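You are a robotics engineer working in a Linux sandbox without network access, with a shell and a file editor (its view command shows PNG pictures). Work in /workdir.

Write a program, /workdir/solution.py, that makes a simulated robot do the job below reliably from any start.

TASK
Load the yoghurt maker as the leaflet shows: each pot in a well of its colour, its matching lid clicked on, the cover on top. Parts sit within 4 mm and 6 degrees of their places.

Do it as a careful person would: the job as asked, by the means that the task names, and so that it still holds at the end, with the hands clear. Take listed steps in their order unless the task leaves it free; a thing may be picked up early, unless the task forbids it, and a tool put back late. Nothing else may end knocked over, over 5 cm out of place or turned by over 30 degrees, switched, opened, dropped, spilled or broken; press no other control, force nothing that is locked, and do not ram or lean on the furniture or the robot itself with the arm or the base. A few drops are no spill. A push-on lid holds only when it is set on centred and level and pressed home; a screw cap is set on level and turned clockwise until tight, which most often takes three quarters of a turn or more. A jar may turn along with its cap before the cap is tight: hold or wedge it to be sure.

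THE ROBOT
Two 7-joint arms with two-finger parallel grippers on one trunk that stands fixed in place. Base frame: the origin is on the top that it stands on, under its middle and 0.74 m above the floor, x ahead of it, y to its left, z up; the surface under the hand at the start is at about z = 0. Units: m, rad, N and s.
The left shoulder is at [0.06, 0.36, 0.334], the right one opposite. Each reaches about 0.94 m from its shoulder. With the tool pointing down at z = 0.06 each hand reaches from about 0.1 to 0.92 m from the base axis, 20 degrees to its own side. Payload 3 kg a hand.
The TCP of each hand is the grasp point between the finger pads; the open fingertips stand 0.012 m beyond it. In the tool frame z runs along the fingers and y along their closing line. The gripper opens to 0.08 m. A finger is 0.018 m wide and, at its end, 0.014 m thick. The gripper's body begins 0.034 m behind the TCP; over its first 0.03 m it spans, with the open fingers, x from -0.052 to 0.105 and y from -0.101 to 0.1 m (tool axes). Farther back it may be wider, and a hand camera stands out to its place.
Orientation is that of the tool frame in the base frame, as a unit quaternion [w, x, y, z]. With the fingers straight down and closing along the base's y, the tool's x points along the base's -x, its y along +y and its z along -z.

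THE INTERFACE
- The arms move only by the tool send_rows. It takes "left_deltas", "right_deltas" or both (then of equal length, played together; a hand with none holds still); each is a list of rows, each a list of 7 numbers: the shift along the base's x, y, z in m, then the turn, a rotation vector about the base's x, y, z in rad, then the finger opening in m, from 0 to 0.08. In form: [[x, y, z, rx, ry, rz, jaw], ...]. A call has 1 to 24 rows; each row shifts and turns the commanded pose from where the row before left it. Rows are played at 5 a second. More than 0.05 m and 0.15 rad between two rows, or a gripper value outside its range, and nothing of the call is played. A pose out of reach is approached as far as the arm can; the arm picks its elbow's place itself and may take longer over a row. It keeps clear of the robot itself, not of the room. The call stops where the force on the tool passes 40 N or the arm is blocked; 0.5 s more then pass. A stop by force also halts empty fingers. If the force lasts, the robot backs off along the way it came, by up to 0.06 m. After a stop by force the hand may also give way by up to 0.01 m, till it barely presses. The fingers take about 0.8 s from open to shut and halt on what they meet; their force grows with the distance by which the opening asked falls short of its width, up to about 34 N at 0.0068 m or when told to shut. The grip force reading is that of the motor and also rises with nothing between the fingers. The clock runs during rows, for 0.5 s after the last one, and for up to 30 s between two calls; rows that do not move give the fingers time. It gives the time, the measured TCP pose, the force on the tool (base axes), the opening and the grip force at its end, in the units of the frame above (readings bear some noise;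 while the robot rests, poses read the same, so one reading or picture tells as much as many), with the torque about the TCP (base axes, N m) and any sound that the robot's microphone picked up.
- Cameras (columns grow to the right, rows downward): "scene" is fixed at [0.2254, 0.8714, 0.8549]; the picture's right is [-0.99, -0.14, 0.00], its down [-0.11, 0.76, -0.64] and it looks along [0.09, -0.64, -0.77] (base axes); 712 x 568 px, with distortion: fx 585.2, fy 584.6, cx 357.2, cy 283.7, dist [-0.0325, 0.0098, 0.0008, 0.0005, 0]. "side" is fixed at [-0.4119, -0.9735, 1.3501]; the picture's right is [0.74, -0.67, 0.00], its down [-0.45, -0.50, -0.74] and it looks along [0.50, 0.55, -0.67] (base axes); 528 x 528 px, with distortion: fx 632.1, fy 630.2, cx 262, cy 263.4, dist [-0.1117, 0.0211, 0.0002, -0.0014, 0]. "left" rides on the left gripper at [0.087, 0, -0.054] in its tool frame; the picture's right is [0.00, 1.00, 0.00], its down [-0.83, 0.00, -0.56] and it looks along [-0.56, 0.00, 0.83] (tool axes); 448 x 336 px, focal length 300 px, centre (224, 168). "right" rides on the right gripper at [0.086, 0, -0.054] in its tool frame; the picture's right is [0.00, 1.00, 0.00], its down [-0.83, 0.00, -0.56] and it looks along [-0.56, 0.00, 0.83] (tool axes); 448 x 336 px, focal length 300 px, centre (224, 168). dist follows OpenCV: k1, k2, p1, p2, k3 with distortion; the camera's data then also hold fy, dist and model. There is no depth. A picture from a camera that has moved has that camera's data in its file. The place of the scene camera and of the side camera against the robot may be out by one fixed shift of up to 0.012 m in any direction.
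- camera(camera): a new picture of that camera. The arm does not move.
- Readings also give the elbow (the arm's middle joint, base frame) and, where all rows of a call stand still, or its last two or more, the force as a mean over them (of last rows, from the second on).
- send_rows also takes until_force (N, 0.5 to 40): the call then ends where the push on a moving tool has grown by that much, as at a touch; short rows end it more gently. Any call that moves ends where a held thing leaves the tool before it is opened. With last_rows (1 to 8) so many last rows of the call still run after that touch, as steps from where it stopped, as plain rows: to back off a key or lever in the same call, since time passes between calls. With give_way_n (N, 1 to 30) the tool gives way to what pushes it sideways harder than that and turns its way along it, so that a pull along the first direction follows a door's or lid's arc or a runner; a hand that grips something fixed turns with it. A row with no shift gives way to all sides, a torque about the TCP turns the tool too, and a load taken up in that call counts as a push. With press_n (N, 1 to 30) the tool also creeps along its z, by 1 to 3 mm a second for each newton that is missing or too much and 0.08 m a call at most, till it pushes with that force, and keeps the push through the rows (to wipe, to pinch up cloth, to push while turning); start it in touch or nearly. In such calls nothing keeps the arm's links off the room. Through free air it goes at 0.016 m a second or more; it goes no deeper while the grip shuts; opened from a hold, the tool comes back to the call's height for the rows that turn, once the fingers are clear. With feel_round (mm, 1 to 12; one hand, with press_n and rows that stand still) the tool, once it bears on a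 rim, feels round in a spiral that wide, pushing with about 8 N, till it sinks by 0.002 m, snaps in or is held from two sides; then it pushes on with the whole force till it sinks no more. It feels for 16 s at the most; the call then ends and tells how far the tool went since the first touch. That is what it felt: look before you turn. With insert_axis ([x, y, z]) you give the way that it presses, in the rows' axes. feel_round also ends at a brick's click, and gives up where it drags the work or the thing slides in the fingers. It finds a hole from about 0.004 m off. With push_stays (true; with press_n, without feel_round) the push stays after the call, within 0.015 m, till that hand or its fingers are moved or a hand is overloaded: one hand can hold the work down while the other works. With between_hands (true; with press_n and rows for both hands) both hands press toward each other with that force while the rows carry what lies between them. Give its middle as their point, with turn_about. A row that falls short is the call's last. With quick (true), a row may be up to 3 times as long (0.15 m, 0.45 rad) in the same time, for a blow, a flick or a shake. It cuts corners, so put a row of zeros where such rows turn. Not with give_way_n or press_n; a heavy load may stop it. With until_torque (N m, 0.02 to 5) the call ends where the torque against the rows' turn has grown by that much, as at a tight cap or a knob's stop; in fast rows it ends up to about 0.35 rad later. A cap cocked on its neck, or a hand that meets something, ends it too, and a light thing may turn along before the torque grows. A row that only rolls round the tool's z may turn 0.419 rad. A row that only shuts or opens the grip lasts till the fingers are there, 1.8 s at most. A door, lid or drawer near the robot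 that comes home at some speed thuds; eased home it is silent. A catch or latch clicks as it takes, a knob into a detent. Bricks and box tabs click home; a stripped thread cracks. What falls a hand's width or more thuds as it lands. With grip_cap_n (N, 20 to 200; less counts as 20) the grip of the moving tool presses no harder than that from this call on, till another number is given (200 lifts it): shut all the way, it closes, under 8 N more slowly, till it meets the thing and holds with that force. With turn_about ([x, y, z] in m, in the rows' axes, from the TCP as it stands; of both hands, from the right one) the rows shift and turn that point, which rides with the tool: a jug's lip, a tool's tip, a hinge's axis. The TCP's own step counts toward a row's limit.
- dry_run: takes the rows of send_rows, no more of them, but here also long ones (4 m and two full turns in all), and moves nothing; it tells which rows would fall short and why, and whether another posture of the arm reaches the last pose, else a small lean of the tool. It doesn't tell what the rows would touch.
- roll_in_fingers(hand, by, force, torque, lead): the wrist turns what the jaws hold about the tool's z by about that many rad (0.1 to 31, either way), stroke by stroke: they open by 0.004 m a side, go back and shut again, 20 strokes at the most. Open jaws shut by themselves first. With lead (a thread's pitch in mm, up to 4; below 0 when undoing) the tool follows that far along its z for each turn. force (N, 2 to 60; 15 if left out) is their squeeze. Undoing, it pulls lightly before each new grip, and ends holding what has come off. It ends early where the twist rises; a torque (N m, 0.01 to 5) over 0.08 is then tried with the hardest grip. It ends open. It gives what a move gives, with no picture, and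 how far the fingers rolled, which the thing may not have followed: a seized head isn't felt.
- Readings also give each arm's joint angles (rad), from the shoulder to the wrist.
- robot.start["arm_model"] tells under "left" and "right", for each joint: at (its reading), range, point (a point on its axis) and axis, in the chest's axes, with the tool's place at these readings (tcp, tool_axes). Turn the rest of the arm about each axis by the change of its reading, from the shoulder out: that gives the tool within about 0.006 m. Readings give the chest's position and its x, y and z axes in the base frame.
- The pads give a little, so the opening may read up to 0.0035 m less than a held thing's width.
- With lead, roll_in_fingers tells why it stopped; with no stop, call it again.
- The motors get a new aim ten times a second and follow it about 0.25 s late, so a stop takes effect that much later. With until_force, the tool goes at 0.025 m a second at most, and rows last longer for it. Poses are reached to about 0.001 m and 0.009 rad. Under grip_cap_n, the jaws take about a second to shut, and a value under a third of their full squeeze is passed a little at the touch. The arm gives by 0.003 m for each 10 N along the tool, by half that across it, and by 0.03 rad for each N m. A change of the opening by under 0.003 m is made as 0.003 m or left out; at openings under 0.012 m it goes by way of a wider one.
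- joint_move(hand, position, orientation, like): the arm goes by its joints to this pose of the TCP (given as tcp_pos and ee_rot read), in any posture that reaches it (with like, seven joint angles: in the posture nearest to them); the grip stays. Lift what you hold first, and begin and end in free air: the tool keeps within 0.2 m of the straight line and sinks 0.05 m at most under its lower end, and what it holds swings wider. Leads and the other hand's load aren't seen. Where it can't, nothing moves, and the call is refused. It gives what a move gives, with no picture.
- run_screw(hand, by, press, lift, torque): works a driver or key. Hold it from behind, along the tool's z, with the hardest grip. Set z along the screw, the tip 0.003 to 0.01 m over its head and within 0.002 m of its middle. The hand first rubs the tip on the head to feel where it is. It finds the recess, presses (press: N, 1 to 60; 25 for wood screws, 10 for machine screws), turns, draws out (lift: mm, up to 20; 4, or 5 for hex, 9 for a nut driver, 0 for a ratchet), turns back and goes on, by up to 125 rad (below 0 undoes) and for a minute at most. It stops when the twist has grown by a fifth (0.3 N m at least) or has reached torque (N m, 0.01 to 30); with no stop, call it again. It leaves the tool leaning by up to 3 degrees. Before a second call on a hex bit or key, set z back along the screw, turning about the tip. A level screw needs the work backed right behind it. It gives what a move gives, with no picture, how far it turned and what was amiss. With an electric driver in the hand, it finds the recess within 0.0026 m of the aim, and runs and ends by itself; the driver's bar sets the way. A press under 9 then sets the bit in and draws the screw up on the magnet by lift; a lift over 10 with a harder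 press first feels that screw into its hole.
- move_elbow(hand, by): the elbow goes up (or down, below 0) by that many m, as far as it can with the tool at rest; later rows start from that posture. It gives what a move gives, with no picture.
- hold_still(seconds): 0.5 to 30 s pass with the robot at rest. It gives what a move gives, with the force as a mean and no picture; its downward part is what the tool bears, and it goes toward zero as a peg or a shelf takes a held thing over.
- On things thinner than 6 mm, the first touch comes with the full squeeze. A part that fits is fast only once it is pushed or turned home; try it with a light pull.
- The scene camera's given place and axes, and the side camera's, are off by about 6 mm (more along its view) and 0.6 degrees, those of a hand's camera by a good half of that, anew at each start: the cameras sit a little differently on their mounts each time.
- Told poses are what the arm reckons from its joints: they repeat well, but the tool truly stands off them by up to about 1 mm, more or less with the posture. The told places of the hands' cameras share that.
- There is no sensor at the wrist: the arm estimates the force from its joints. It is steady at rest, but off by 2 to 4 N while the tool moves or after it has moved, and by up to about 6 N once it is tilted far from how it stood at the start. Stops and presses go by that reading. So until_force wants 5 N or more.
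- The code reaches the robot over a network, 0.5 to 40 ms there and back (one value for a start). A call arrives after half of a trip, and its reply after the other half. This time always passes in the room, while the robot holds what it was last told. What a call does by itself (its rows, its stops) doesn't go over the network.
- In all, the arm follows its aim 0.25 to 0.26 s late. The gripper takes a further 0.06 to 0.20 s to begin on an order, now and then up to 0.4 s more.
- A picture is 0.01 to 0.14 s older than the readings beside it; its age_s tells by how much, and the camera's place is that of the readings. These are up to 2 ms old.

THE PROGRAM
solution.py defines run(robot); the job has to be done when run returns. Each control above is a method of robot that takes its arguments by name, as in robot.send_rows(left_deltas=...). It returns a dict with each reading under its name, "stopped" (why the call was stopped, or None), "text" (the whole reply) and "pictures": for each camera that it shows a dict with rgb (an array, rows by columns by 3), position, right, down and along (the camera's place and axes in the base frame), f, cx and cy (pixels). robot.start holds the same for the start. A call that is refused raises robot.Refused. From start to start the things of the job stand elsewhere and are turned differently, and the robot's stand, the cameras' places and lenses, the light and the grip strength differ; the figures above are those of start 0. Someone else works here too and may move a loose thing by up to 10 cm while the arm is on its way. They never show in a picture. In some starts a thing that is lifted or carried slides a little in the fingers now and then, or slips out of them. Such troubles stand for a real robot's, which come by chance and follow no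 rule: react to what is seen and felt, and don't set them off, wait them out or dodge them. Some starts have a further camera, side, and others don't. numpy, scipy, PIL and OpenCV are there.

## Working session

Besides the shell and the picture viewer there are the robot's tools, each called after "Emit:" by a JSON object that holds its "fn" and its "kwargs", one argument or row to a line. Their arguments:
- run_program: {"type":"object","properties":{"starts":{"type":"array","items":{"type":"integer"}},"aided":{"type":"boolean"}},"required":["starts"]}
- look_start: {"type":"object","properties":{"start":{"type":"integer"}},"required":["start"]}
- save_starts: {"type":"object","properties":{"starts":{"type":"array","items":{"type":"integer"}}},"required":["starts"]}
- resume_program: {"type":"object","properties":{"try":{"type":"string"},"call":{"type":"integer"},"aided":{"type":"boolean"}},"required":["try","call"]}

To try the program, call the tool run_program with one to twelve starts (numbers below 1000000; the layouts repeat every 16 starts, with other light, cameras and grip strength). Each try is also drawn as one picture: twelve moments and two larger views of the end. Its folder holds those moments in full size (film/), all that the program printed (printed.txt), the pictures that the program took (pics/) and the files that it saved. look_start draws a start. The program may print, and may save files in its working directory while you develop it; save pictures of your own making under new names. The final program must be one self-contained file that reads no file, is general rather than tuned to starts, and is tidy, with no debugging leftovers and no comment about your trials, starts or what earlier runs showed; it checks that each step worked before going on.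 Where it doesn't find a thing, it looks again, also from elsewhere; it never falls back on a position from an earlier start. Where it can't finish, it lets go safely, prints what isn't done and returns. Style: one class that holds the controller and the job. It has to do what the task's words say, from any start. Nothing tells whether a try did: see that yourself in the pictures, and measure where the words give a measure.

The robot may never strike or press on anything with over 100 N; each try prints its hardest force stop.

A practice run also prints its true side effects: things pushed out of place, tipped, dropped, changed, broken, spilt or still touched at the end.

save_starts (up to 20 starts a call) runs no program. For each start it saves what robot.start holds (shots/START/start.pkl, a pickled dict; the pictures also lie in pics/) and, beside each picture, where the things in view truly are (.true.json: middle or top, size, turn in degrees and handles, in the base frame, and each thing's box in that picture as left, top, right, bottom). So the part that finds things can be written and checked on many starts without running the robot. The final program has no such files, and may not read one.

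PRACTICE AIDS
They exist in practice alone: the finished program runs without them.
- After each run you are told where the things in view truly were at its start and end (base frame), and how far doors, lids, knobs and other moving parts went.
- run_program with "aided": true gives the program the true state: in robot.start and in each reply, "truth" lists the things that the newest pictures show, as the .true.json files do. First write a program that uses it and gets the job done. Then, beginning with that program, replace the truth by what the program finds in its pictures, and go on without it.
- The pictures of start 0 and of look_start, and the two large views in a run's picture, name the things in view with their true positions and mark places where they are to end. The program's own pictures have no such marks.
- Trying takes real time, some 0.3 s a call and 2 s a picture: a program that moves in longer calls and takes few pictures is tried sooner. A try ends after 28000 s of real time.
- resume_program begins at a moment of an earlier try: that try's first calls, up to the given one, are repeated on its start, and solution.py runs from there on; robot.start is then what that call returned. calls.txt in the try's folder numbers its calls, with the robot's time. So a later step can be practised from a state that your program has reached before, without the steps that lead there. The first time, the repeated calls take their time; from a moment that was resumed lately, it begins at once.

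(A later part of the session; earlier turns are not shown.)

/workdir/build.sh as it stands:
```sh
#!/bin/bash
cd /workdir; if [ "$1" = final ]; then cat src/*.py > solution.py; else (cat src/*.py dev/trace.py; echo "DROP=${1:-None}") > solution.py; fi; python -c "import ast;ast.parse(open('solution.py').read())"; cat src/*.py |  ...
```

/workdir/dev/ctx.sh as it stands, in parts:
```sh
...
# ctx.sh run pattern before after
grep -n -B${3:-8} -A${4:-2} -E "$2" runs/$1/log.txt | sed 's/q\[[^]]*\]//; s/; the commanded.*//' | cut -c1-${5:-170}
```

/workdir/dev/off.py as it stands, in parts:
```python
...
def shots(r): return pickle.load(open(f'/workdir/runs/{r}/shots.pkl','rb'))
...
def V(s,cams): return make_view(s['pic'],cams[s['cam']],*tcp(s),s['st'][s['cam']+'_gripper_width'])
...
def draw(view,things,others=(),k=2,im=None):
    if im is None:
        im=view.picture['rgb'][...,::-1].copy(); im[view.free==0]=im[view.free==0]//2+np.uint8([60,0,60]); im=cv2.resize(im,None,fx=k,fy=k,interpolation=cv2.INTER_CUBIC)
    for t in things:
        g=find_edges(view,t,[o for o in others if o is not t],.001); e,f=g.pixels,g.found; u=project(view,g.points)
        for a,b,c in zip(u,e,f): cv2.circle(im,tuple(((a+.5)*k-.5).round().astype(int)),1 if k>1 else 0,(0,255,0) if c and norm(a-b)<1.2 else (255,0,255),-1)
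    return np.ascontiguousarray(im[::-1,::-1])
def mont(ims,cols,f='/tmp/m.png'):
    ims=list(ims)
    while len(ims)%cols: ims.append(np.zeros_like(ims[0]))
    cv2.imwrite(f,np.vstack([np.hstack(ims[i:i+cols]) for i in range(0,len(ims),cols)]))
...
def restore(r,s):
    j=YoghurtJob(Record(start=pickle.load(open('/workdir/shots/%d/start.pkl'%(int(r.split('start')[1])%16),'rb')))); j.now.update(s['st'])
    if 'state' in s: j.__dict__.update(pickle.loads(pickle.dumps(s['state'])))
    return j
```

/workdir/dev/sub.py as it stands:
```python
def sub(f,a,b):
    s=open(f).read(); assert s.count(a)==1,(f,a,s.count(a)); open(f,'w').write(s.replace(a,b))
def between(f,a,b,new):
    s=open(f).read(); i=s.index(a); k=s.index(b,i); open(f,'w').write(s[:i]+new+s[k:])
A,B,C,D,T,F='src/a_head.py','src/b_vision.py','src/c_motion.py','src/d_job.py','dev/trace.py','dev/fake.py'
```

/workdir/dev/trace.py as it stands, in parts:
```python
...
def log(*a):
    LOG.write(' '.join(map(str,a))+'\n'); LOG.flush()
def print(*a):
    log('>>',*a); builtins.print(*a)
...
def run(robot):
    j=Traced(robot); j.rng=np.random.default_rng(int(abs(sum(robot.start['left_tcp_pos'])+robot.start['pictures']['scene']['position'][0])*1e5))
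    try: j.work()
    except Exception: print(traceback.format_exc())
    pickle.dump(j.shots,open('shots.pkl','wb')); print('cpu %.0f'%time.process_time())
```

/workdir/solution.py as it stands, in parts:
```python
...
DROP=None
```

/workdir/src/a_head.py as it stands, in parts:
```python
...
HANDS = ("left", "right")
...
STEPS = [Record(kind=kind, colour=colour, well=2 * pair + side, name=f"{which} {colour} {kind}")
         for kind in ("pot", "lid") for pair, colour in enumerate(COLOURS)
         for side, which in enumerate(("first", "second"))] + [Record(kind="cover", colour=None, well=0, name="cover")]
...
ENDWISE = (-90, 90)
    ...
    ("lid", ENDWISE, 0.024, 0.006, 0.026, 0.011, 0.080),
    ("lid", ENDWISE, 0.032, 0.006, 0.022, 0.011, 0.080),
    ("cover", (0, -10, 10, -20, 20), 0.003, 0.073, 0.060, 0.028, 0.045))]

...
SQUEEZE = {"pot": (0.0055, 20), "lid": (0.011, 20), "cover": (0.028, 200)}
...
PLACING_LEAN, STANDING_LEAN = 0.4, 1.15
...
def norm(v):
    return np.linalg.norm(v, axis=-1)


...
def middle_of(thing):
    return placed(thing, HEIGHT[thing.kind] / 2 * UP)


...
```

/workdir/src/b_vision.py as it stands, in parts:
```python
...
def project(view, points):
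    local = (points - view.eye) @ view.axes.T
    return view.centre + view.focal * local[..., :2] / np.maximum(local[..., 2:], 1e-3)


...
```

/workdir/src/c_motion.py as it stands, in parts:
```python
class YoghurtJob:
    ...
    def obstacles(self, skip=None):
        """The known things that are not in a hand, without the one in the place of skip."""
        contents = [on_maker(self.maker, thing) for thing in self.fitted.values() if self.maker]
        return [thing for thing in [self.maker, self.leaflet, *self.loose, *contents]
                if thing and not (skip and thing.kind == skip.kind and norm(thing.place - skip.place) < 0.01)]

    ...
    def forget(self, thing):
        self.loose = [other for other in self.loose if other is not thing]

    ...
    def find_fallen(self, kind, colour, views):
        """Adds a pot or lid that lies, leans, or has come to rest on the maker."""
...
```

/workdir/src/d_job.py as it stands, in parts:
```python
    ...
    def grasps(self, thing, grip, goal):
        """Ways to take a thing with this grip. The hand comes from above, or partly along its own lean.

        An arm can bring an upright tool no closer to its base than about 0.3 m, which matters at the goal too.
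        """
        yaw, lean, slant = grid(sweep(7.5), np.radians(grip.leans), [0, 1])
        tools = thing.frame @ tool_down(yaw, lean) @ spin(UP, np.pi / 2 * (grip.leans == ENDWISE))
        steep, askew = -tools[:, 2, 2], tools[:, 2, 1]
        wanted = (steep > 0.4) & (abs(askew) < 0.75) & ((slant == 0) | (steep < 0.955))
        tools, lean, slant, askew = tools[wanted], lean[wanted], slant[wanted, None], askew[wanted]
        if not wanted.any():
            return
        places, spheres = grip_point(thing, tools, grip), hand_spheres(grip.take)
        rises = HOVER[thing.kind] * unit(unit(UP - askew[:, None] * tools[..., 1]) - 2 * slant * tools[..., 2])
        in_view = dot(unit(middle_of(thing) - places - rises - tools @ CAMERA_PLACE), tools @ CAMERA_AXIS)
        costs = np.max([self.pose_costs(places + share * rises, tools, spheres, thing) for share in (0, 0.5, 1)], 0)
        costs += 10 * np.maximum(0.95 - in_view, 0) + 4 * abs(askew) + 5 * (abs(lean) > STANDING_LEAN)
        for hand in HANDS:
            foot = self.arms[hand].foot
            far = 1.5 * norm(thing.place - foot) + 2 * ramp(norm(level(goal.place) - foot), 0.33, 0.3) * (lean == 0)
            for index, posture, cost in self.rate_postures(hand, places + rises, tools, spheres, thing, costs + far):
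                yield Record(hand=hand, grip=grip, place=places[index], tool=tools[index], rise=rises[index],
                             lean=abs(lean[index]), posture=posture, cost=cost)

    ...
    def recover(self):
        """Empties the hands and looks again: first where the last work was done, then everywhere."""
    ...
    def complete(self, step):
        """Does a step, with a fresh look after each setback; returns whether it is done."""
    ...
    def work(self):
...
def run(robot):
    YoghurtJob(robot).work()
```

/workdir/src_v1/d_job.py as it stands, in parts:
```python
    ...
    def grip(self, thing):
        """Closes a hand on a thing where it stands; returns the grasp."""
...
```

```bash
cd /workdir; cat > /tmp/a.py <<'E'
exec(open('/workdir/dev/off.py').read())
r='018_start54'; S=shots(r); j=restore(r,S[-1]); vs=[V(s,j.cameras) for s in S[-3:]]
t=min(j.loose,key=lambda t:norm(t.place-[.38,-.11,.06])); print(middle_of(t),t.frame[:,2],[x for x in S[-1]['truth'] if x['name']=='blue lid' and x['tilt']>50])
j.forget(t); j.find_fallen('lid','blue',vs); t=j.loose[-1]; print(middle_of(t),t.frame[:,2],t.share,t.sight)
ims=[]
for v in vs:
    im=draw(v,[t],j.obstacles(),k=4); u=((np.array([448,336])-1-project(v,middle_of(t)))*4).astype(int); ims.append(cv2.copyMakeBorder(im,200,200,200,200,0)[u[1]:u[1]+400,u[0]:u[0]+400])
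mont(ims,3)
E
python /tmp/a.py
```

```text
[ 0.38156955 -0.11187485  0.05952822] [-0.57387011 -0.8135981   0.09344107] [{'name': 'blue lid', 'centre': [0.383, -0.112, 0.064], 'size': [0.056, 0.056, 0.012], 'yaw': 118.0, 'tilt': 95, 'foot_top_z': [0.031, 0.097]}]
[ 0.38145861 -0.11222736  0.06158686] [-0.57599497 -0.8123786   0.09094398] 0.9233449477351916 2.3916666666666666
```

View /tmp/m.png

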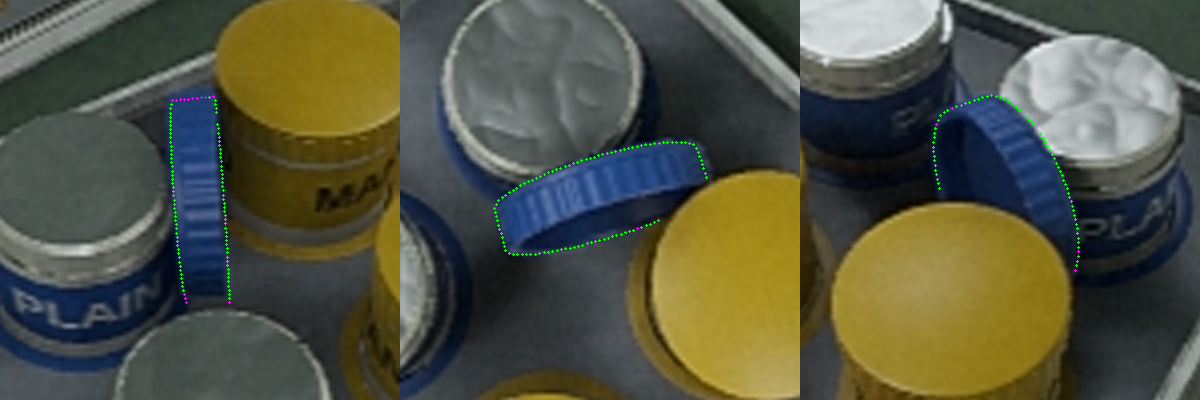

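```bash
cd /workdir; python - <<'E'
exec(open('dev/sub.py').read())
sub(A,'''    ("lid", ENDWISE, 0.032, 0.006, 0.022, 0.011, 0.080),
''','''    ("lid", ENDWISE, 0.034, 0.006, 0.022, 0.011, 0.080),
    ("lid", ENDWISE, 0.038, 0.006, 0.022, 0.011, 0.080),
''')
sub(D,'''        costs += 10 * np.maximum(0.95 - in_view, 0) + 4 * abs(askew) + 5 * (abs(lean) > STANDING_LEAN)
''','''        costs += 10 * np.maximum(0.95 - in_view, 0) + 4 * abs(askew) + 5 * (abs(lean) > STANDING_LEAN)
        costs += 4 * np.maximum(abs(lean) - np.arccos(np.minimum(-tools[:, 2, 2], 1)), 0)
''')
sub(T,'''    try: j.work()
''','''    try:
        if RESUME:
            import base64
            state,first,last,look=pickle.loads(base64.b64decode(RESUME)); j.__dict__.update(state)
            for h in HANDS: j.jaw[h]=j.load[h].grip.hold-SQUEEZE[j.load[h].kind][0] if j.load[h] else min(j.now[h+'_gripper_width'],.08)
            if look: j.recover()
            for step in STEPS[first:last]:
                if not j.complete(step): print('FAILED',step.name); break
            else: print('ALL DONE')
        else: j.work()
''')
E
sed -i 's/echo "DROP=${1:-None}"/echo "DROP=${1:-None}"; echo "RESUME=${2:-None}"/' build.sh
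cat > dev/resume.py <<'E'
# resume.py run shot nsteps look [DROP]: builds a solution that goes on from that shot
import subprocess,base64
exec(open('/workdir/dev/off.py').read())
r,i,n,look=sys.argv[1],int(sys.argv[2]),int(sys.argv[3]),int(sys.argv[4]); S=shots(r); i%=len(S); s=S[i]
first=len(s['state']['fitted']); blob=base64.b64encode(pickle.dumps((s['state'],first,first+n,look))).decode()
subprocess.run(['./build.sh',sys.argv[5] if len(sys.argv)>5 else 'None',repr(blob)],cwd='/workdir')
calls=[l.split() for l in open(f'/workdir/runs/{r}/calls.txt')]; cams=[int(c[0]) for c in calls if c[-1]=='camera']
print(r,'shot',i,s['name'],'step',STEPS[first].name,'call',cams[i-len(S)]-1)
E
timeout 400 python dev/t_state.py; grep -n -E "SHOT|^>>" runs/018_start50/log.txt | sed -n '/STRAY/,+0p;/INJ/,+4p' | head -6; python dev/resume.py 018_start50 34 1 0
```

```text
pR30 g1 ->pot [0.48, -0.18, 0.0] inc0 pR0 g0 ->pot [0.278, -0.088, 0.014] inc0 DONE 2s
pR30 g1 ->pot [0.46, 0.12, 0.0] inc0 pL0 g0 ->pot [0.353, 0.106, 0.014] inc0 DONE 2s
lR90 g8 ->lid [0.397, 0.076, 0.023] inc55 it had to be tipped over 1s
True lid [0.36, -0.2, 0.012] inc180
lR150 g4 ->lid [0.374, -0.242, 0.028] inc83 lR48 g4 ->lid [0.395, -0.261, 0.023] inc55 it had to be tipped over 1s
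262:>> second yellow pot: INJECTED at [0.353 0.105 0.065]
268:SHOT 37 look_at
272:SHOT 38 look_at
276:SHOT 39 look_at
283:SHOT 40 look_at
295:>> STRAY pot yellow [0.377, 0.1085, 0.0339] inc57 dir-178 0.96 2.82 cpu 4.0
018_start50 shot 34 check_seated step first yellow pot call 176
```

```bash
cd /workdir; grep -n -E "SHOT|^>>" runs/018_start54/log.txt | sed -n '/blue lid: INJ/,+5p' | head -6;  python dev/resume.py 018_start50 40 1 1; python dev/resume.py 018_start49 98 3 1;  python dev/resume.py 018_start54 -1 3 1 "dict(most=0,pot=0,lid=0,cover=1)"
```

```text
669:>> first blue lid: INJECTED at [ 0.389 -0.129  0.098]
675:SHOT 75 look_at
679:SHOT 76 look_at
683:SHOT 77 look_at
690:SHOT 78 look_at
694:SHOT 79 look_at
018_start50 shot 40 look_at step second yellow pot call 234
018_start49 shot 98 look_at step first blue lid call 732
018_start54 shot 98 look_at step first blue lid call 638
```

Emit:
{"fn": "resume_program", "kwargs": {
  "try": "018_start54",
  "call": 638,
  "aided": true
}}

```text
start 54: the program crashed; ended at 884 s after 0 calls; force stops 0; side effects: none; picture: runs/019_start54/film.png
truly, at the start (base frame, m): yoghurt maker middle [0.35, -0.152, 0.022], turned 83.0 degrees; strawberry pot middle [0.129, -0.185, 0.033], turned 53.0 degrees; strawberry pot middle [0.303, 0.138, 0.033], turned 141.0 degrees; mango pot middle [0.361, 0.035, 0.033], turned -173.0 degrees; mango pot middle [0.167, 0.014, 0.033], turned 119.0 degrees; plain pot middle [0.105, 0.173, 0.033], turned -90.0 degrees; plain pot middle [0.253, 0.033, 0.033], turned -6.0 degrees; clear cover middle [0.538, -0.472, 0.04], turned 104.0 degrees; red lid middle [0.342, -0.582, 0.006], turned -170.0 degrees; red lid middle [0.343, -0.409, 0.006], turned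 157.0 degrees; yellow lid middle [0.1, -0.639, 0.006], turned -3.0 degrees; yellow lid middle [0.191, -0.64, 0.006], turned -80.0 degrees; blue lid middle [0.314, -0.695, 0.006], turned -174.0 degrees; blue lid middle [0.269, -0.495, 0.006], turned -12.0 degrees; leaflet middle [0.604, -0.021, 0.133], turned -89.0 degrees
truly, at the end (base frame, m): yoghurt maker middle [0.35, -0.152, 0.022], turned 83.0 degrees; strawberry pot middle [0.304, -0.223, 0.047], turned 108.0 degrees; strawberry pot middle [0.38, -0.231, 0.047], turned -147.0 degrees; mango pot middle [0.389, -0.157, 0.047], turned -156.0 degrees; mango pot middle [0.313, -0.148, 0.047], turned 89.0 degrees; plain pot middle [0.322, -0.071, 0.047], turned -179.0 degrees; plain pot middle [0.396, -0.082, 0.047], turned -28.0 degrees; clear cover middle [0.538, -0.472, 0.04], turned 104.0 degrees; red lid middle [0.38, -0.231, 0.077], turned -110.0 degrees; red lid middle [0.304, -0.223, 0.077], turned -151.0 degrees; yellow lid middle [0.313, -0.148, 0.077], turned 124.0 degrees; yellow lid middle [0.389, -0.157, 0.077], turned -19.0 degrees; blue lid middle [0.383, -0.112, 0.064], turned 118.0 degrees; blue lid middle [0.269, -0.495, 0.006], turned -12.0 degrees; leaflet middle [0.604, -0.021, 0.133], turned -89.0 degrees
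Traceback (most recent call last):
  File "solution.py", line 1628, in run
    j=Traced(robot); j.rng=np.random.default_rng(int(abs(sum(robot.start['left_tcp_pos'])+robot.start['pictures']['scene']['position'][0])*1e5))
                                                                                          ~~~~~~~~~~~~~~~~~~~~~~~^^^^^^^^^
KeyError: 'scene'
```

```bash
cd /workdir; python dev/resume.py 018_start49 98 3 1 "dict(most=0,pot=0,lid=0,cover=1)"
```

```text
018_start49 shot 98 look_at step first blue lid call 732
```

Emit:
{"fn": "resume_program", "kwargs": {
  "try": "018_start49",
  "call": 732,
  "aided": true
}}

```text
start 49: the program crashed; ended at 1058 s after 0 calls; force stops 0; side effects: none; picture: runs/020_start49/film.png
truly, at the start (base frame, m): yoghurt maker middle [0.353, 0.019, 0.022], turned -86.0 degrees; strawberry pot middle [0.191, 0.412, 0.033], turned 88.0 degrees; strawberry pot middle [0.24, 0.236, 0.033], turned 168.0 degrees; mango pot middle [0.309, 0.311, 0.033], turned 92.0 degrees; mango pot middle [0.144, 0.1, 0.033], turned 143.0 degrees; plain pot middle [0.39, 0.387, 0.033], turned -93.0 degrees; plain pot middle [0.379, 0.472, 0.033], turned 157.0 degrees; clear cover middle [0.577, -0.169, 0.04], turned -93.0 degrees; red lid middle [0.182, -0.196, 0.006], turned 38.0 degrees; red lid middle [0.369, -0.219, 0.006], turned -71.0 degrees; yellow lid middle [0.165, -0.016, 0.006], turned 37.0 degrees; yellow lid middle [0.369, -0.347, 0.006], turned -176.0 degrees; blue lid middle [0.226, -0.482, 0.006], turned 4.0 degrees; blue lid middle [0.203, -0.314, 0.006], turned -30.0 degrees; leaflet middle [0.601, 0.195, 0.133], turned -94.0 degrees
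truly, at the end (base frame, m): yoghurt maker middle [0.353, 0.019, 0.022], turned -86.0 degrees; strawberry pot middle [0.386, 0.098, 0.047], turned -47.0 degrees; strawberry pot middle [0.309, 0.093, 0.047], turned -36.0 degrees; mango pot middle [0.391, 0.021, 0.047], turned 47.0 degrees; mango pot middle [0.315, 0.017, 0.047], turned 105.0 degrees; plain pot middle [0.396, -0.054, 0.047], turned -131.0 degrees; plain pot middle [0.32, -0.059, 0.047], turned 78.0 degrees; clear cover middle [0.577, -0.169, 0.04], turned -93.0 degrees; red lid middle [0.386, 0.098, 0.077], turned 75.0 degrees; red lid middle [0.309, 0.093, 0.077], turned -55.0 degrees; yellow lid middle [0.315, 0.017, 0.077], turned 44.0 degrees; yellow lid middle [0.391, 0.021, 0.077], turned 177.0 degrees; blue lid middle [0.359, -0.2, 0.006], turned -69.0 degrees; blue lid middle [0.203, -0.314, 0.006], turned -30.0 degrees
Traceback (most recent call last):
  File "solution.py", line 1628, in run
    j=Traced(robot); j.rng=np.random.default_rng(int(abs(sum(robot.start['left_tcp_pos'])+robot.start['pictures']['scene']['position'][0])*1e5))
                                                                                          ~~~~~~~~~~~~~~~~~~~~~~~^^^^^^^^^
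KeyError: 'scene'
```

```bash
cd /workdir; python - <<'E'
exec(open('dev/sub.py').read())
sub(T,"int(abs(sum(robot.start['left_tcp_pos'])+robot.start['pictures']['scene']['position'][0])*1e5)","int(time.time()*1e3)")
E
python dev/resume.py 018_start54 -1 3 1 "dict(most=0,pot=0,lid=0,cover=1)"
```

```text
018_start54 shot 98 look_at step first blue lid call 638
```

Emit:
{"fn": "resume_program", "kwargs": {
  "try": "018_start54",
  "call": 638,
  "aided": true
}}

```text
start 54: the program ran to its end; ended at 1522 s after 502 calls; force stops 0; side effects: ym lid is still touched; picture: runs/021_start54/film.png
truly, at the start (base frame, m): yoghurt maker middle [0.35, -0.152, 0.022], turned 83.0 degrees; strawberry pot middle [0.129, -0.185, 0.033], turned 53.0 degrees; strawberry pot middle [0.303, 0.138, 0.033], turned 141.0 degrees; mango pot middle [0.361, 0.035, 0.033], turned -173.0 degrees; mango pot middle [0.167, 0.014, 0.033], turned 119.0 degrees; plain pot middle [0.105, 0.173, 0.033], turned -90.0 degrees; plain pot middle [0.253, 0.033, 0.033], turned -6.0 degrees; clear cover middle [0.538, -0.472, 0.04], turned 104.0 degrees; red lid middle [0.342, -0.582, 0.006], turned -170.0 degrees; red lid middle [0.343, -0.409, 0.006], turned 157.0 degrees; yellow lid middle [0.1, -0.639, 0.006], turned -3.0 degrees; yellow lid middle [0.191, -0.64, 0.006], turned -80.0 degrees; blue lid middle [0.314, -0.695, 0.006], turned -174.0 degrees; blue lid middle [0.269, -0.495, 0.006], turned -12.0 degrees; leaflet middle [0.604, -0.021, 0.133], turned -89.0 degrees
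truly, at the end (base frame, m): yoghurt maker middle [0.35, -0.152, 0.022], turned 83.0 degrees; strawberry pot middle [0.304, -0.223, 0.047], turned 108.0 degrees; strawberry pot middle [0.38, -0.231, 0.047], turned -147.0 degrees; mango pot middle [0.387, -0.157, 0.047], turned -153.0 degrees; mango pot middle [0.313, -0.148, 0.047], turned 89.0 degrees; plain pot middle [0.322, -0.071, 0.047], turned -179.0 degrees; plain pot middle [0.396, -0.082, 0.047], turned -28.0 degrees; clear cover middle [0.538, -0.472, 0.04], turned 104.0 degrees; red lid middle [0.38, -0.231, 0.077], turned -110.0 degrees; red lid middle [0.304, -0.223, 0.077], turned -151.0 degrees; yellow lid middle [0.313, -0.148, 0.077], turned 124.0 degrees; yellow lid middle [0.387, -0.157, 0.077], turned -16.0 degrees; blue lid middle [0.267, 0.175, 0.006], turned 92.0 degrees; blue lid middle [0.269, -0.495, 0.006], turned -12.0 degrees; leaflet middle [0.604, -0.021, 0.133], turned -89.0 degrees
  true blue lid [0.383, -0.112, 0.064] tilt 95
first blue lid: a move was stopped
STRAY lid blue [0.3781, -0.1024, 0.0643] inc78 dir-128 0.81 6.02 cpu 7.5
  true blue lid [0.375, -0.107, 0.064] tilt 101
first blue lid: it had to be tipped over
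  true blue lid [0.4, 0.083, 0.006] tilt 180
first blue lid: a move fell short
first blue lid: it had to be tipped over
  true blue lid [0.383, 0.044, 0.006] tilt 180
first blue lid: it is not where it was
  true blue lid [0.383, 0.044, 0.006] tilt 180
first blue lid: it is not where it was
  true blue lid [0.295, 0.085, 0.006] tilt 180
first blue lid: it is not in the fingers
  true blue lid [0.271, 0.086, 0.006] tilt 180
first blue lid: it is not in the fingers
  true blue lid [0.255, 0.083, 0.006] tilt 180
first blue lid: it is not where it was
first blue lid: it is not in the fingers
FAILED first blue lid
cpu 50
```

```bash
cd /workdir; grep -vE "joint [lr]|look_at|STOCK|fit maker" runs/021_start54/log.txt | sed 's/q\[[^]]*\]//; s/; the commanded.*//; s/(1 is at the shoulder)//; s/the force on the tool changed by as much as was asked/TOUCH/' | awk '/send_/{k=$4$5$6$7; if(k==p && !/stopped/) next; p=k} {print}' | awk '/STEP/{n++} n>=1' | grep -vE "send_ . \[[^]]*, 0\.[2-9][0-9]*\]" | cut -c1-150 | head -150
```

```text
STEP first blue lid
PICK lid blue [0.3849, -0.1072, 0.059] inc84 dir-124
GRASP right yaw -35 lean 90 grip 8 cost 15.88 cpu 0.2
   910.0 send_ r [0.388, -0.1018, 0.1869] w0.0215 F[3.7, 0.0, 0.0]  
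SHOT 3 pick_up
   fit lid blue [0.3843, -0.1078, 0.0638] inc85 dir-125 by [-0.6, -0.6, 4.8] share 0.99 sight 1.00
   911.4 send_ r [0.3872, -0.1028, 0.1918] w0.0215 F[2.4, 0.5, -1.2]  
   915.7 send_ r [0.3812, -0.1101, 0.1023] w0.0215 F[2.1, -0.3, 2.5]  
   917.2 send_ r [0.3813, -0.1099, 0.1024] w0.0113 F[2.3, 0.1, 2.7]  
   918.4 send_ r [0.3809, -0.1108, 0.1384] w0.0000 F[0.7, 1.4, -2.6]  stopped in row 2 (right hand): the held thing left the tool
>> first blue lid: a move was stopped
   919.9 send_ r [0.381, -0.1108, 0.1385] w0.0797 F[0.9, 1.1, -1.7]  
   fit lid blue [0.3775, -0.1078, 0.0983] inc82 dir-126 by [-6.1, 1.3, -1.6] share 0.40 sight 2.96
GONE lid blue [0.3836, -0.1091, 0.0999] inc85 dir-125
   fit cover  [0.5382, -0.4711, 0.0] inc0 yaw104.3 by [1.6, -0.1, 0.0] share 0.67 sight 1.86
   fit lid blue [0.2681, -0.495, 0.0] inc0 by [-0.1, 1.8, 0.0] share 0.63 sight 2.62
>> STRAY lid blue [0.3781, -0.1024, 0.0643] inc78 dir-128 0.81 6.02 cpu 7.5
>>   true blue lid [0.375, -0.107, 0.064] tilt 101
STEP first blue lid
PICK lid blue [0.3781, -0.1024, 0.0643] inc78 dir-128
GRASP right yaw 142 lean 90 grip 7 cost 16.82 cpu 0.2
  1047.9 send_ r [0.3898, -0.0867, 0.187] w0.0224 F[0.5, 0.1, 0.7]  
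SHOT 27 pick_up
   fit lid blue [0.3791, -0.1025, 0.0648] inc80 dir-126 by [1.0, -0.1, 0.4] share 1.00 sight 0.97
  1049.2 send_ r [0.3896, -0.088, 0.1873] w0.0224 F[1.7, -0.3, 1.0]  
  1053.3 send_ r [0.3789, -0.1026, 0.0986] w0.0224 F[0.7, 0.7, 0.1]  
  1054.4 send_ r [0.379, -0.1026, 0.0987] w0.0113 F[0.5, 0.8, 0.5]  
  1056.3 send_ r [0.3788, -0.1026, 0.16] w0.0113 F[1.3, 2.0, -1.2]  
  1061.2 send_ r [0.4072, 0.0975, 0.1079] w0.0113 F[-0.4, -1.5, 0.3]  
CARRIED lid blue [0.397, 0.0761, 0.0229] inc55 dir52 cpu 0.4
  1065.9 send_ r [0.4032, 0.0892, 0.0588] w0.0113 F[0.0, 0.2, 1.3]  
  1067.6 send_ r [0.4026, 0.0896, 0.0539] w0.0113 F[0.7, 0.3, 2.3]  
SEAT above 0.0001
  1068.9 send_ r [0.4027, 0.0896, 0.0538] w0.0798 F[1.4, 0.4, 1.6]  
  1070.2 send_ r [0.4023, 0.089, 0.1438] w0.0798 F[2.9, 0.6, 1.1]  
>> first blue lid: it had to be tipped over
   fit lid blue [0.3943, 0.0814, 0.0216] inc55 dir-110 by [-3.0, 4.9, -1.4] share 0.44 sight 3.00
GONE lid blue [0.3973, 0.0764, 0.023] inc55 dir-112
NEW lid blue [0.3988, 0.0831, 0.012] inc180 dir-180 0.94 1.00
>>   true blue lid [0.4, 0.083, 0.006] tilt 180
STEP first blue lid
PICK lid blue [0.3988, 0.0831, 0.012] inc180 dir-180
GRASP right yaw 53 lean 130 grip 4 cost 17.06 cpu 0.3
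  1104.0 send_ r [0.406, 0.0929, 0.1076] w0.0738 F[2.2, -1.8, 0.5]  
SHOT 31 pick_up
   fit lid blue [0.3989, 0.0831, 0.012] inc180 dir-179 by [0.1, -0.1, 0.0] share 1.00 sight 1.00
  1105.2 send_ r [0.4062, 0.0925, 0.1073] w0.0738 F[1.2, -0.4, 0.2]  
  1109.3 send_ r [0.4065, 0.0926, 0.0173] w0.0738 F[0.7, 0.6, 1.8]  
  1110.8 send_ r [0.4066, 0.0928, 0.0178] w0.0543 F[0.7, 0.8, 1.2]  
CARRIED NONE cpu 0.1
  1112.0 send_ r [0.4066, 0.0929, 0.0178] w0.0543 F[1.0, -0.4, 0.9]  stopped in row 3 (right hand): TOUCH
  1112.9 send_ r [0.4066, 0.0929, 0.0177] w0.0664 F[0.8, -0.2, 0.7]  
  1114.2 send_ r [0.4067, 0.0931, 0.1079] w0.0664 F[1.5, -0.2, 0.5]  
PICK lid blue [0.3991, 0.083, 0.012] inc180 dir173
GRASP left yaw -74 lean 150 grip 4 cost 17.16 cpu 0.3
  1130.7 send_ l [0.3969, 0.0912, 0.1082] w0.0737 F[1.5, -0.4, -1.3]  
SHOT 32 pick_up
   fit lid blue [0.3981, 0.0836, 0.012] inc179 dir173 by [-1.0, 0.6, -0.0] share 1.00 sight 1.00
   fit cover  [0.5355, -0.4713, 0.0] inc0 yaw105.0 by [-2.7, -0.2, 0.0] share 0.63 sight 0.49
  1132.2 send_ l [0.396, 0.0909, 0.1074] w0.0737 F[1.1, -0.9, 0.3]  
  1136.2 send_ l [0.396, 0.0908, 0.0176] w0.0737 F[1.9, -1.3, -0.5]  
  1137.8 send_ l [0.396, 0.0908, 0.0175] w0.0553 F[1.9, -1.3, -0.5]  
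CARRIED NONE cpu 0.1
  1138.9 send_ l [0.396, 0.0906, 0.0175] w0.0553 F[1.8, -1.8, -0.4]  stopped in row 3 (left hand): TOUCH
  1139.8 send_ l [0.396, 0.0907, 0.0174] w0.0663 F[1.9, -1.7, -0.9]  
  1141.1 send_ l [0.3961, 0.0912, 0.1073] w0.0663 F[2.9, -1.5, -0.8]  
PICK lid blue [0.398, 0.0834, 0.012] inc180 dir-172
GRASP right yaw 75 lean 130 grip 4 cost 17.20 cpu 0.5
  1158.3 send_ r [0.4139, 0.1436, 0.0924] w0.0744 F[0.8, 1.1, 0.4]  
SHOT 33 pick_up
   fit lid blue [0.3982, 0.0819, 0.012] inc179 dir-172 by [0.1, -1.5, -0.0] share 0.96 sight 1.00
  1159.5 send_ r [0.414, 0.1416, 0.0927] w0.0744 F[1.1, 1.8, -0.5]  
  1163.6 send_ r [0.4016, 0.0931, 0.0174] w0.0744 F[3.6, 0.2, 1.1]  
  1165.1 send_ r [0.4017, 0.0931, 0.0174] w0.0545 F[3.5, 0.1, 1.0]  
CARRIED NONE cpu 0.1
  1166.3 send_ r [0.4018, 0.0933, 0.0174] w0.0545 F[3.3, 0.1, 1.1]  stopped in row 3 (right hand): TOUCH
  1167.2 send_ r [0.4018, 0.0932, 0.0173] w0.0666 F[3.6, 0.0, 1.0]  
  1168.5 send_ r [0.4017, 0.0935, 0.1074] w0.0666 F[1.5, -0.4, -0.7]  
PICK lid blue [0.3988, 0.0819, 0.012] inc180 dir177
GRASP left yaw -130 lean 150 grip 4 cost 17.20 cpu 0.3
  1185.5 send_ l [0.4236, 0.1119, 0.1023] w0.0744 F[2.2, -1.3, -1.1]  
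SHOT 34 pick_up
   fit lid blue [0.399, 0.0836, 0.012] inc180 dir177 by [0.2, 1.6, -0.0] share 1.00 sight 1.00
   fit cover  [0.5382, -0.4709, -0.0] inc0 yaw104.0 by [0.0, 0.2, -0.0] share 0.45 sight 0.11
  1186.9 send_ l [0.4245, 0.113, 0.1024] w0.0744 F[2.4, -1.7, -1.1]  
  1191.0 send_ l [0.4043, 0.0893, 0.0178] w0.0744 F[0.9, -0.9, 0.0]  
  1192.5 send_ l [0.4043, 0.0894, 0.0177] w0.0546 F[0.9, -0.8, 0.1]  
  1194.3 send_ l [0.4047, 0.0896, 0.05] w0.0545 F[2.5, -1.2, -0.7]  
  1199.8 send_ l [0.3947, 0.1094, 0.071] w0.0545 F[1.9, -1.3, -0.4]  
  1200.5 send_ l [0.3948, 0.1094, 0.0711] w0.0545 F[1.4, -1.2, -0.6]  left hand out of reach, approached as far as the arm can: row 1 (row 1: joint 6 
  1201.4 send_ l [0.3954, 0.1096, 0.0721] w0.0545 F[2.2, -0.4, -0.6]  left hand out of reach, approached as far as the arm can: row 1 (row 1: joint 6 
  1202.1 send_ l [0.3967, 0.1101, 0.0731] w0.0545 F[1.4, -0.9, 0.2]  left hand out of reach, approached as far as the arm can: row 1 (row 1: joint 6 a
>> first blue lid: a move fell short
  dry left hand would fall short: row 2, 9, 12 (row 2: joint 6 at its end ; short by 0.002 m and 0.052 rad; another posture of the arm reaches the las
  dry left hand would fall short: row 6, 11 (row 6: joint 6, 7 at its end ; short by 0.004 m and 0.052 rad; another posture of the arm reaches the las
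  dry left hand would fall short: row 1, 9, 12 (row 1: joint 6 at its end ; short by 0.02 m and 0.0 rad; another posture of the arm reaches the last p
  dry left hand would fall short: row 1, 5, 8 (row 1: joint 6 at its end ; short by 0.02 m and 0.0 rad; another posture of the arm reaches the last po
  dry left hand would fall short: row 2, 3, 4, 20, 21 (row 2: joint 6 at its end ; short by 0.002 m and 0.07 rad; another posture of the arm reaches t
  dry left hand would fall short: row 10, 11, 12, 14, 20, 21 (row 10: joint 6 at its end ; short by 0.003 m and 0.14 rad; another posture of the arm r
  dry left hand would fall short: row 1, 2, 3, 4, 20, 21 (row 1: joint 6 at its end ; short by 0.02 m and 0.0 rad; another posture of the arm reaches 
  dry left hand would fall short: row 1, 10, 11, 12, 19, 20, 21 (row 1: joint 6 at its end ; short by 0.02 m and 0.0 rad; another posture of the arm r
  dry left hand would fall short: row 2, 3, 4, 5, 6, 7, 9 (row 2: joint 6 at its end ; short by 0.005 m and 0.122 rad; another posture of the arm reac
  dry left hand would fall short: row 4, 5, 6, 7, 8, 9, 10, 11, 12, 13, 14, 15 (row 4: joint 6 at its end ; short by 0.004 m and 0.017 rad; another po
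  dry left hand would fall short: row 1, 2, 3, 4, 5, 6, 7, 8, 9 (row 1: joint 6 at its end ; short by 0.02 m and 0.0 rad; another posture of the arm r
  dry left hand would fall short: row 1, 2, 3, 4, 5, 6, 7, 8, 9, 10, 11, 12, 13, 14, 15, 16 (row 1: joint 6 at its end ; short by 0.02 m and 0.0 rad; 
  dry left hand would fall short: row 2, 3, 4, 5, 6, 7 (row 2: joint 6 at its end ; short by 0.004 m and 0.122 rad; another posture of the arm reaches
  dry left hand would fall short: row 2, 3, 4, 5, 6, 14 (row 2: joint 6 at its end ; short by 0.005 m and 0.105 rad; another posture of the arm reache
  dry left hand would fall short: row 1, 2, 3, 4, 5, 6, 7, 8, 15 (row 1: joint 6 at its end ; short by 0.02 m and 0.0 rad; another posture of the arm 
  dry left hand would fall short: row 1, 2, 3, 4, 5, 6, 14 (row 1: joint 6 at its end ; short by 0.02 m and 0.0 rad; another posture of the arm reache
  dry left hand would fall short: row 2, 3, 4, 5, 19, 20, 21 (row 2: joint 6 at its end ; short by 0.005 m and 0.07 rad; another posture of the arm re
  dry left hand would fall short: row 2, 3, 4, 5, 19, 20, 21 (row 2: joint 6 at its end ; short by 0.006 m and 0.07 rad; another posture of the arm re
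  dry left hand would fall short: row 1, 2, 3, 4, 5, 19, 20, 21 (row 1: joint 6 at its end ; short by 0.02 m and 0.0 rad; another posture of the arm r
  dry left hand would fall short: row 1, 2, 3, 4, 6, 19, 20, 21 (row 1: joint 6 at its end ; short by 0.02 m and 0.0 rad; another posture of the arm r
  dry left hand would fall short: row 12, 14, 17, 22 (row 12: joint 6, 7 at its end ; short by 0.002 m and 0.052 rad; another posture of the arm reach
  dry left hand would fall short: row 2, 3, 4, 5, 6, 7, 8, 11, 13, 22 (row 2: joint 6 at its end ; short by 0.004 m and 0.035 rad; another posture of 
  dry left hand would fall short: row 1, 12, 14, 17 (row 1: joint 6 at its end ; short by 0.02 m and 0.0 rad; another posture of the arm reaches the l
  dry left hand would fall short: row 1, 2, 3, 4, 5, 6, 7, 8, 11, 13 (row 1: joint 6 at its end ; short by 0.02 m and 0.0 rad; another posture of the 
  dry left hand would fall short: row 2, 3, 14, 15, 16, 17, 18, 19, 20, 21 (row 2: joint 6 at its end ; short by 0.007 m and 0.07 rad; another posture
  dry left hand would fall short: row 2, 3, 4, 12, 13, 14, 15, 16, 17, 18, 19, 20, 21 (row 2: joint 6 at its end ; short by 0.008 m and 0.087 rad; ano
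  dry left hand would fall short: row 1, 2, 3, 14, 15, 16, 17, 18, 19, 20, 21 (row 1: joint 6 at its end ; short by 0.02 m and 0.0 rad; another postur
  dry left hand would fall short: row 1, 2, 3, 4, 12, 13, 14, 15, 16, 17, 18, 19, 20, 21 (row 1: joint 6 at its end ; short by 0.02 m and 0.0 rad; ano
  dry left hand would fall short: row 2, 3, 4, 5, 6, 7, 8, 9 (row 2: joint 6 at its end ; short by 0.006 m and 0.122 rad; another posture of the arm r
  dry left hand would fall short: row 2, 3, 4, 5, 6, 7 (row 2: joint 6 at its end ; short by 0.006 m and 0.122 rad; another posture of the arm reaches
  dry left hand would fall short: row 1, 2, 3, 4, 5, 6, 7, 8, 9, 10 (row 1: joint 6 at its end ; short by 0.02 m and 0.0 rad; another posture of the a
  dry left hand would fall short: row 1, 2, 3, 4, 5, 6, 7, 8, 9, 12, 13, 14, 15, 16, 17, 18, 19, 20, 21, 22, 23 (row 1: joint 6 at its end ; short by 
  dry left hand would fall short: row 2, 10, 11, 12, 13, 14, 15, 16, 17, 18, 19, 20, 21 (row 2: joint 6 at its end ; short by 0.007 m and 0.07 rad; an
  dry left hand would fall short: row 15, 16, 17, 18, 19, 20, 21, 22, 23 (row 15: joint 5, 6 at its end ; short by 0.007 m and 0.087 rad; another post
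  dry left hand would fall short: row 1, 2, 10, 11, 12, 13, 14, 15, 16, 17, 18, 19, 20, 21 (row 1: joint 6 at its end ; short by 0.02 m and 0.0 rad; a
  dry left hand would fall short: row 1, 2, 3, 4, 5, 6, 7, 8, 14, 15, 16, 17, 18, 19, 20, 21, 22, 23 (row 1: joint 6 at its end ; short by 0.02 m and 
  dry left hand would fall short: row 2, 3, 15, 16, 17, 18, 19, 20, 21 (row 2: joint 6 at its end ; short by 0.007 m and 0.105 rad; another posture of
  dry left hand would fall short: row 2, 3, 14, 15, 16, 17, 18, 19, 20, 21 (row 2: joint 6 at its end ; short by 0.007 m and 0.087 rad; another postur
  dry left hand would fall short: row 1, 2, 3, 11, 12, 13, 14, 15, 16, 17, 18, 19, 20, 21 (row 1: joint 6 at its end ; short by 0.02 m and 0.0 rad; an
  dry left hand would fall short: row 1, 2, 3, 14, 15, 16, 17, 18, 19, 20, 21 (row 1: joint 6 at its end ; short by 0.02 m and 0.0 rad; another postur
CARRIED NONE cpu 8.0
  1211.8 send_ l [0.3979, 0.1088, 0.0644] w0.0545 F[0.8, 0.3, -0.1]  left hand out of reach, approached as far as the arm can: row 6 (row 6: joint 6 a
  1212.7 send_ l [0.3981, 0.1089, 0.0645] w0.0655 F[0.8, -1.3, -0.5]  
  1214.1 send_ l [0.3975, 0.109, 0.1544] w0.0655 F[0.9, -1.5, -0.5]  
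   fit lid blue [0.3956, 0.109, 0.0547] inc118 dir-39 by [-2.8, 0.8, -0.1] share 0.03 sight 3.00
GONE lid blue [0.3984, 0.1082, 0.0547] inc121 dir-42
NEW lid blue [0.4324, 0.0714, 0.012] inc180 dir-180 1.00 1.00
STEP first blue lid
PICK lid blue [0.4324, 0.0714, 0.012] inc180 dir-180
GRASP left yaw -68 lean 150 grip 4 cost 17.08 cpu 0.2
  1233.2 send_ l [0.4298, 0.0786, 0.1079] w0.0735 F[1.3, 0.2, 0.8]  
SHOT 38 pick_up
   fit lid blue [0.4329, 0.0734, 0.012] inc179 dir179 by [0.5, 2.0, 0.0] share 1.00 sight 1.00
   fit cover  [0.5355, -0.4719, 0.0] inc0 yaw104.2 by [-2.6, -0.9, 0.0] share 0.58 sight 0.50
  1234.7 send_ l [0.4297, 0.0807, 0.1079] w0.0735 F[1.9, -1.6, 0.9]  
  1239.0 send_ l [0.4293, 0.0812, 0.0183] w0.0735 F[1.9, 1.3, 0.7]  
  1240.7 send_ l [0.4294, 0.081, 0.0183] w0.0545 F[2.2, 0.9, 0.8]  
```

```bash
cd /workdir; cat > dev/show.sh <<'E'
#!/bin/bash
# show.sh run from to : condensed log
sed -n "${2:-1},${3:-\$}p" runs/$1/log.txt | grep -vE "joint [lr]|look_at|STOCK|fit maker|fit cover|  dry|SHOT|^STEP" | sed 's/q\[[^]]*\]//; s/; the commanded.*//; s/(1 is at the shoulder)//; s/the force on the tool changed by as much as was asked/TOUCH/; s/hand out of reach, approached as far as the arm can/OOR/; s/send_ //' | awk '/^ +[0-9.]+ [lr] /{k=substr($3,1,6) substr($4,1,5) substr($5,1,5) substr($6,1,6); if(k==p && !/stopped/) next; p=k} {print}' | grep -vE " [lr] \[[^]]*, 0\.[2-9][0-9]*\]" | cut -c1-125
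E
chmod +x dev/show.sh; n=$(grep -n "true blue lid \[0.295" runs/021_start54/log.txt | head -1 | cut -d: -f1); dev/show.sh 021_start54 $n | head -24; echo ...; tail -22 runs/021_start54/log.txt | cut -c1-170
```

```text
>>   true blue lid [0.295, 0.085, 0.006] tilt 180
PICK lid blue [0.2937, 0.085, 0.012] inc180 dir-180
GRASP left yaw 0 lean 130 grip 4 cost 16.93 cpu 0.2
  1364.2 l [0.356, 0.0848, 0.0922] w0.0735 F[0.1, -1.6, -0.4]  
   fit lid blue [0.295, 0.0861, 0.012] inc179 dir179 by [1.3, 1.2, 0.0] share 0.99 sight 1.00
  1365.4 l [0.3574, 0.0867, 0.0921] w0.0735 F[-0.2, -2.9, 0.7]  
  1369.5 l [0.3072, 0.0859, 0.0187] w0.0735 F[0.5, 0.0, -2.0]  
  1371.2 l [0.3072, 0.0859, 0.0185] w0.0445 F[0.7, -0.1, -2.0]  
>> first blue lid: it is not in the fingers
  1372.1 l [0.3072, 0.0859, 0.0184] w0.0666 F[0.6, 0.0, -2.0]  
  1373.4 l [0.3069, 0.0865, 0.1086] w0.0666 F[0.0, 0.3, -0.4]  
   fit lid blue [0.2921, 0.0863, 0.012] inc180 dir179 by [-3.0, 0.3, -0.0] share 0.16 sight 3.00
GONE lid blue [0.295, 0.086, 0.012] inc180 dir179
NEW lid blue [0.2693, 0.0855, 0.012] inc180 dir-180 0.97 1.00
>>   true blue lid [0.271, 0.086, 0.006] tilt 180
PICK lid blue [0.2693, 0.0855, 0.012] inc180 dir-180
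GRASP left yaw 8 lean 130 grip 4 cost 16.95 cpu 0.3
  1393.0 l [0.3314, 0.0936, 0.0921] w0.0745 F[1.4, -1.1, -1.1]  
   fit lid blue [0.2705, 0.0862, 0.012] inc179 dir-179 by [1.1, 0.6, 0.0] share 0.99 sight 1.00
  1394.1 l [0.3318, 0.0942, 0.0921] w0.0745 F[1.6, -0.7, -1.7]  
  1398.2 l [0.2831, 0.0869, 0.0186] w0.0745 F[1.4, -0.8, -0.2]  
  1399.9 l [0.2832, 0.0868, 0.0185] w0.0445 F[1.3, -0.7, -0.1]  
>> first blue lid: it is not in the fingers
  1400.8 l [0.2832, 0.0868, 0.0185] w0.0666 F[1.2, -0.6, -0.2]  
...
  1507.9 joint l [0.2114, 0.0723, 0.2615] w0.0657 F[0.8, 0.1, -0.1] q[-0.1, -1.3, 1.1, 2.8, 1.0, 1.5, 0.9] 
  1508.6 send_ l [0.2111, 0.0722, 0.2615] w0.0657 F[0.9, 0.4, -0.1] q[-0.1, -1.3, 1.1, 2.8, 1.0, 1.5, 0.9] 
SHOT 64 look_at
   fit lid blue [0.3111, 0.146, 0.028] inc90 dir138 by [-4.3, 3.0, -0.0] share 0.06 sight 3.00
GONE lid blue [0.3154, 0.1429, 0.028] inc90 dir140
NEW lid blue [0.2771, 0.162, 0.012] inc180 dir-180 0.97 1.00
STOCK 3 [] maker  [0.3499, -0.1519, 0.0004] inc0 yaw83.3 leaflet  [0.6088, -0.0232, 0.0001] inc0 yaw-89.0 cpu 0.3
STEP first blue lid
PICK lid blue [0.2771, 0.162, 0.012] inc180 dir-180
  1510.0 send_ l [0.2112, 0.0722, 0.2615] w0.0736 F[0.8, 0.3, 0.0] q[-0.1, -1.3, 1.1, 2.8, 1.0, 1.5, 0.9] 
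  1512.1 joint l [0.2245, 0.0455, 0.3036] w0.0736 F[-0.5, -0.5, -1.2] q[0.4, -0.4, 0.5, 2.5, 0.5, 1.4, 0.4] 
  1514.2 joint l [0.3212, 0.118, 0.0922] w0.0736 F[-1.7, 0.4, -2.4] q[0.7, 0.4, 0.0, 2.2, -0.0, 1.4, -0.0] 
GRASP left yaw -45 lean 130 grip 4 cost 16.64 cpu 0.2
  1514.9 send_ l [0.3211, 0.1181, 0.0922] w0.0736 F[-1.5, 0.4, -2.4] q[0.7, 0.4, 0.0, 2.2, -0.0, 1.4, -0.0] 
SHOT 65 pick_up
   fit lid blue [0.2783, 0.1638, 0.012] inc179 dir-179 by [1.2, 1.8, 0.0] share 0.98 sight 1.00
  1516.0 send_ l [0.3229, 0.1194, 0.0924] w0.0736 F[-1.6, 0.0, -2.0] q[0.7, 0.4, 0.0, 2.2, -0.0, 1.4, 0.0] 
  1520.3 send_ l [0.2864, 0.155, 0.0184] w0.0736 F[-1.1, -1.6, -1.7] q[0.7, 0.5, 0.0, 2.4, -0.0, 1.1, 0.0] 
  1522.0 send_ l [0.2865, 0.155, 0.0183] w0.0436 F[-1.0, -1.8, -1.7] q[0.7, 0.5, 0.0, 2.4, -0.0, 1.1, 0.0] 
>> first blue lid: it is not in the fingers
>> FAILED first blue lid
>> cpu 50
```

```bash
cd /workdir; for r in 013_start21 013_start34 013_start39 018_start49; do echo $r; grep -E "^(GRASP|GONE|NEW)|not in the fingers" runs/$r/log.txt | grep -B1 -A2 "not in the fingers" | cut -c1-90; done; grep -h -A1 "^PICK lid" runs/01[2348]*/log.txt >/dev/null; cat runs/01[2348]*/log.txt | awk '/^PICK/{k=$2} /^GRASP/{c[k" "$6]++} END{for(i in c) print i, c[i]}' | sort -k1,1 -k2,2n | tr '\n' ';'
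```

```text
013_start21
GRASP right yaw -23 lean 30 roll 0 cost 2.50 cpu 0.7
>> second red lid: it is not in the fingers
GONE lid red [0.2893, -0.3566, 0.0] inc0
NEW lid red [0.2216, -0.3596, 0.0] inc0 0.93 1.00
013_start34
GRASP left yaw -90 lean 0 roll 0 cost 0.99 cpu 0.4
>> first red lid: it is not in the fingers
GONE lid red [0.1634, -0.0651, 0.0] inc0
NEW lid red [0.1262, 0.0244, 0.0] inc0 1.00 1.00
GRASP right yaw 157 lean 0 roll 0 cost 1.40 cpu 0.3
>> first red lid: it is not in the fingers
GRASP right yaw 158 lean 0 roll 0 cost 1.47 cpu 0.5
GRASP left yaw -76 lean 0 roll 0 cost 1.19 cpu 0.5
013_start39
GRASP left yaw -123 lean 30 roll 0 cost 3.74 cpu 0.4
>> second blue lid: it is not in the fingers
GRASP left yaw -115 lean 30 roll 0 cost 4.07 cpu 0.3
GRASP right yaw 77 lean 0 roll 0 cost 0.97 cpu 1.3
018_start49
GRASP right yaw -38 lean 40 roll 0 cost 2.69 cpu 0.4
>> first blue lid: it is not in the fingers
GONE lid blue [0.2283, -0.4818, 0.0] inc0
NEW lid blue [0.2158, -0.4745, 0.0] inc0 0.93 1.00
cover 0 23;lid 0 91;lid 10 24;lid 20 22;lid 26 5;lid 30 12;lid 40 5;lid 46 1;lid 50 1;pot 0 83;pot 10 59;pot 20 19;pot 30 10;pot 40 8;pot 46 6;pot 48 1;pot 50 2;pot 56 8;pot 63 11;pot 90 1;
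```

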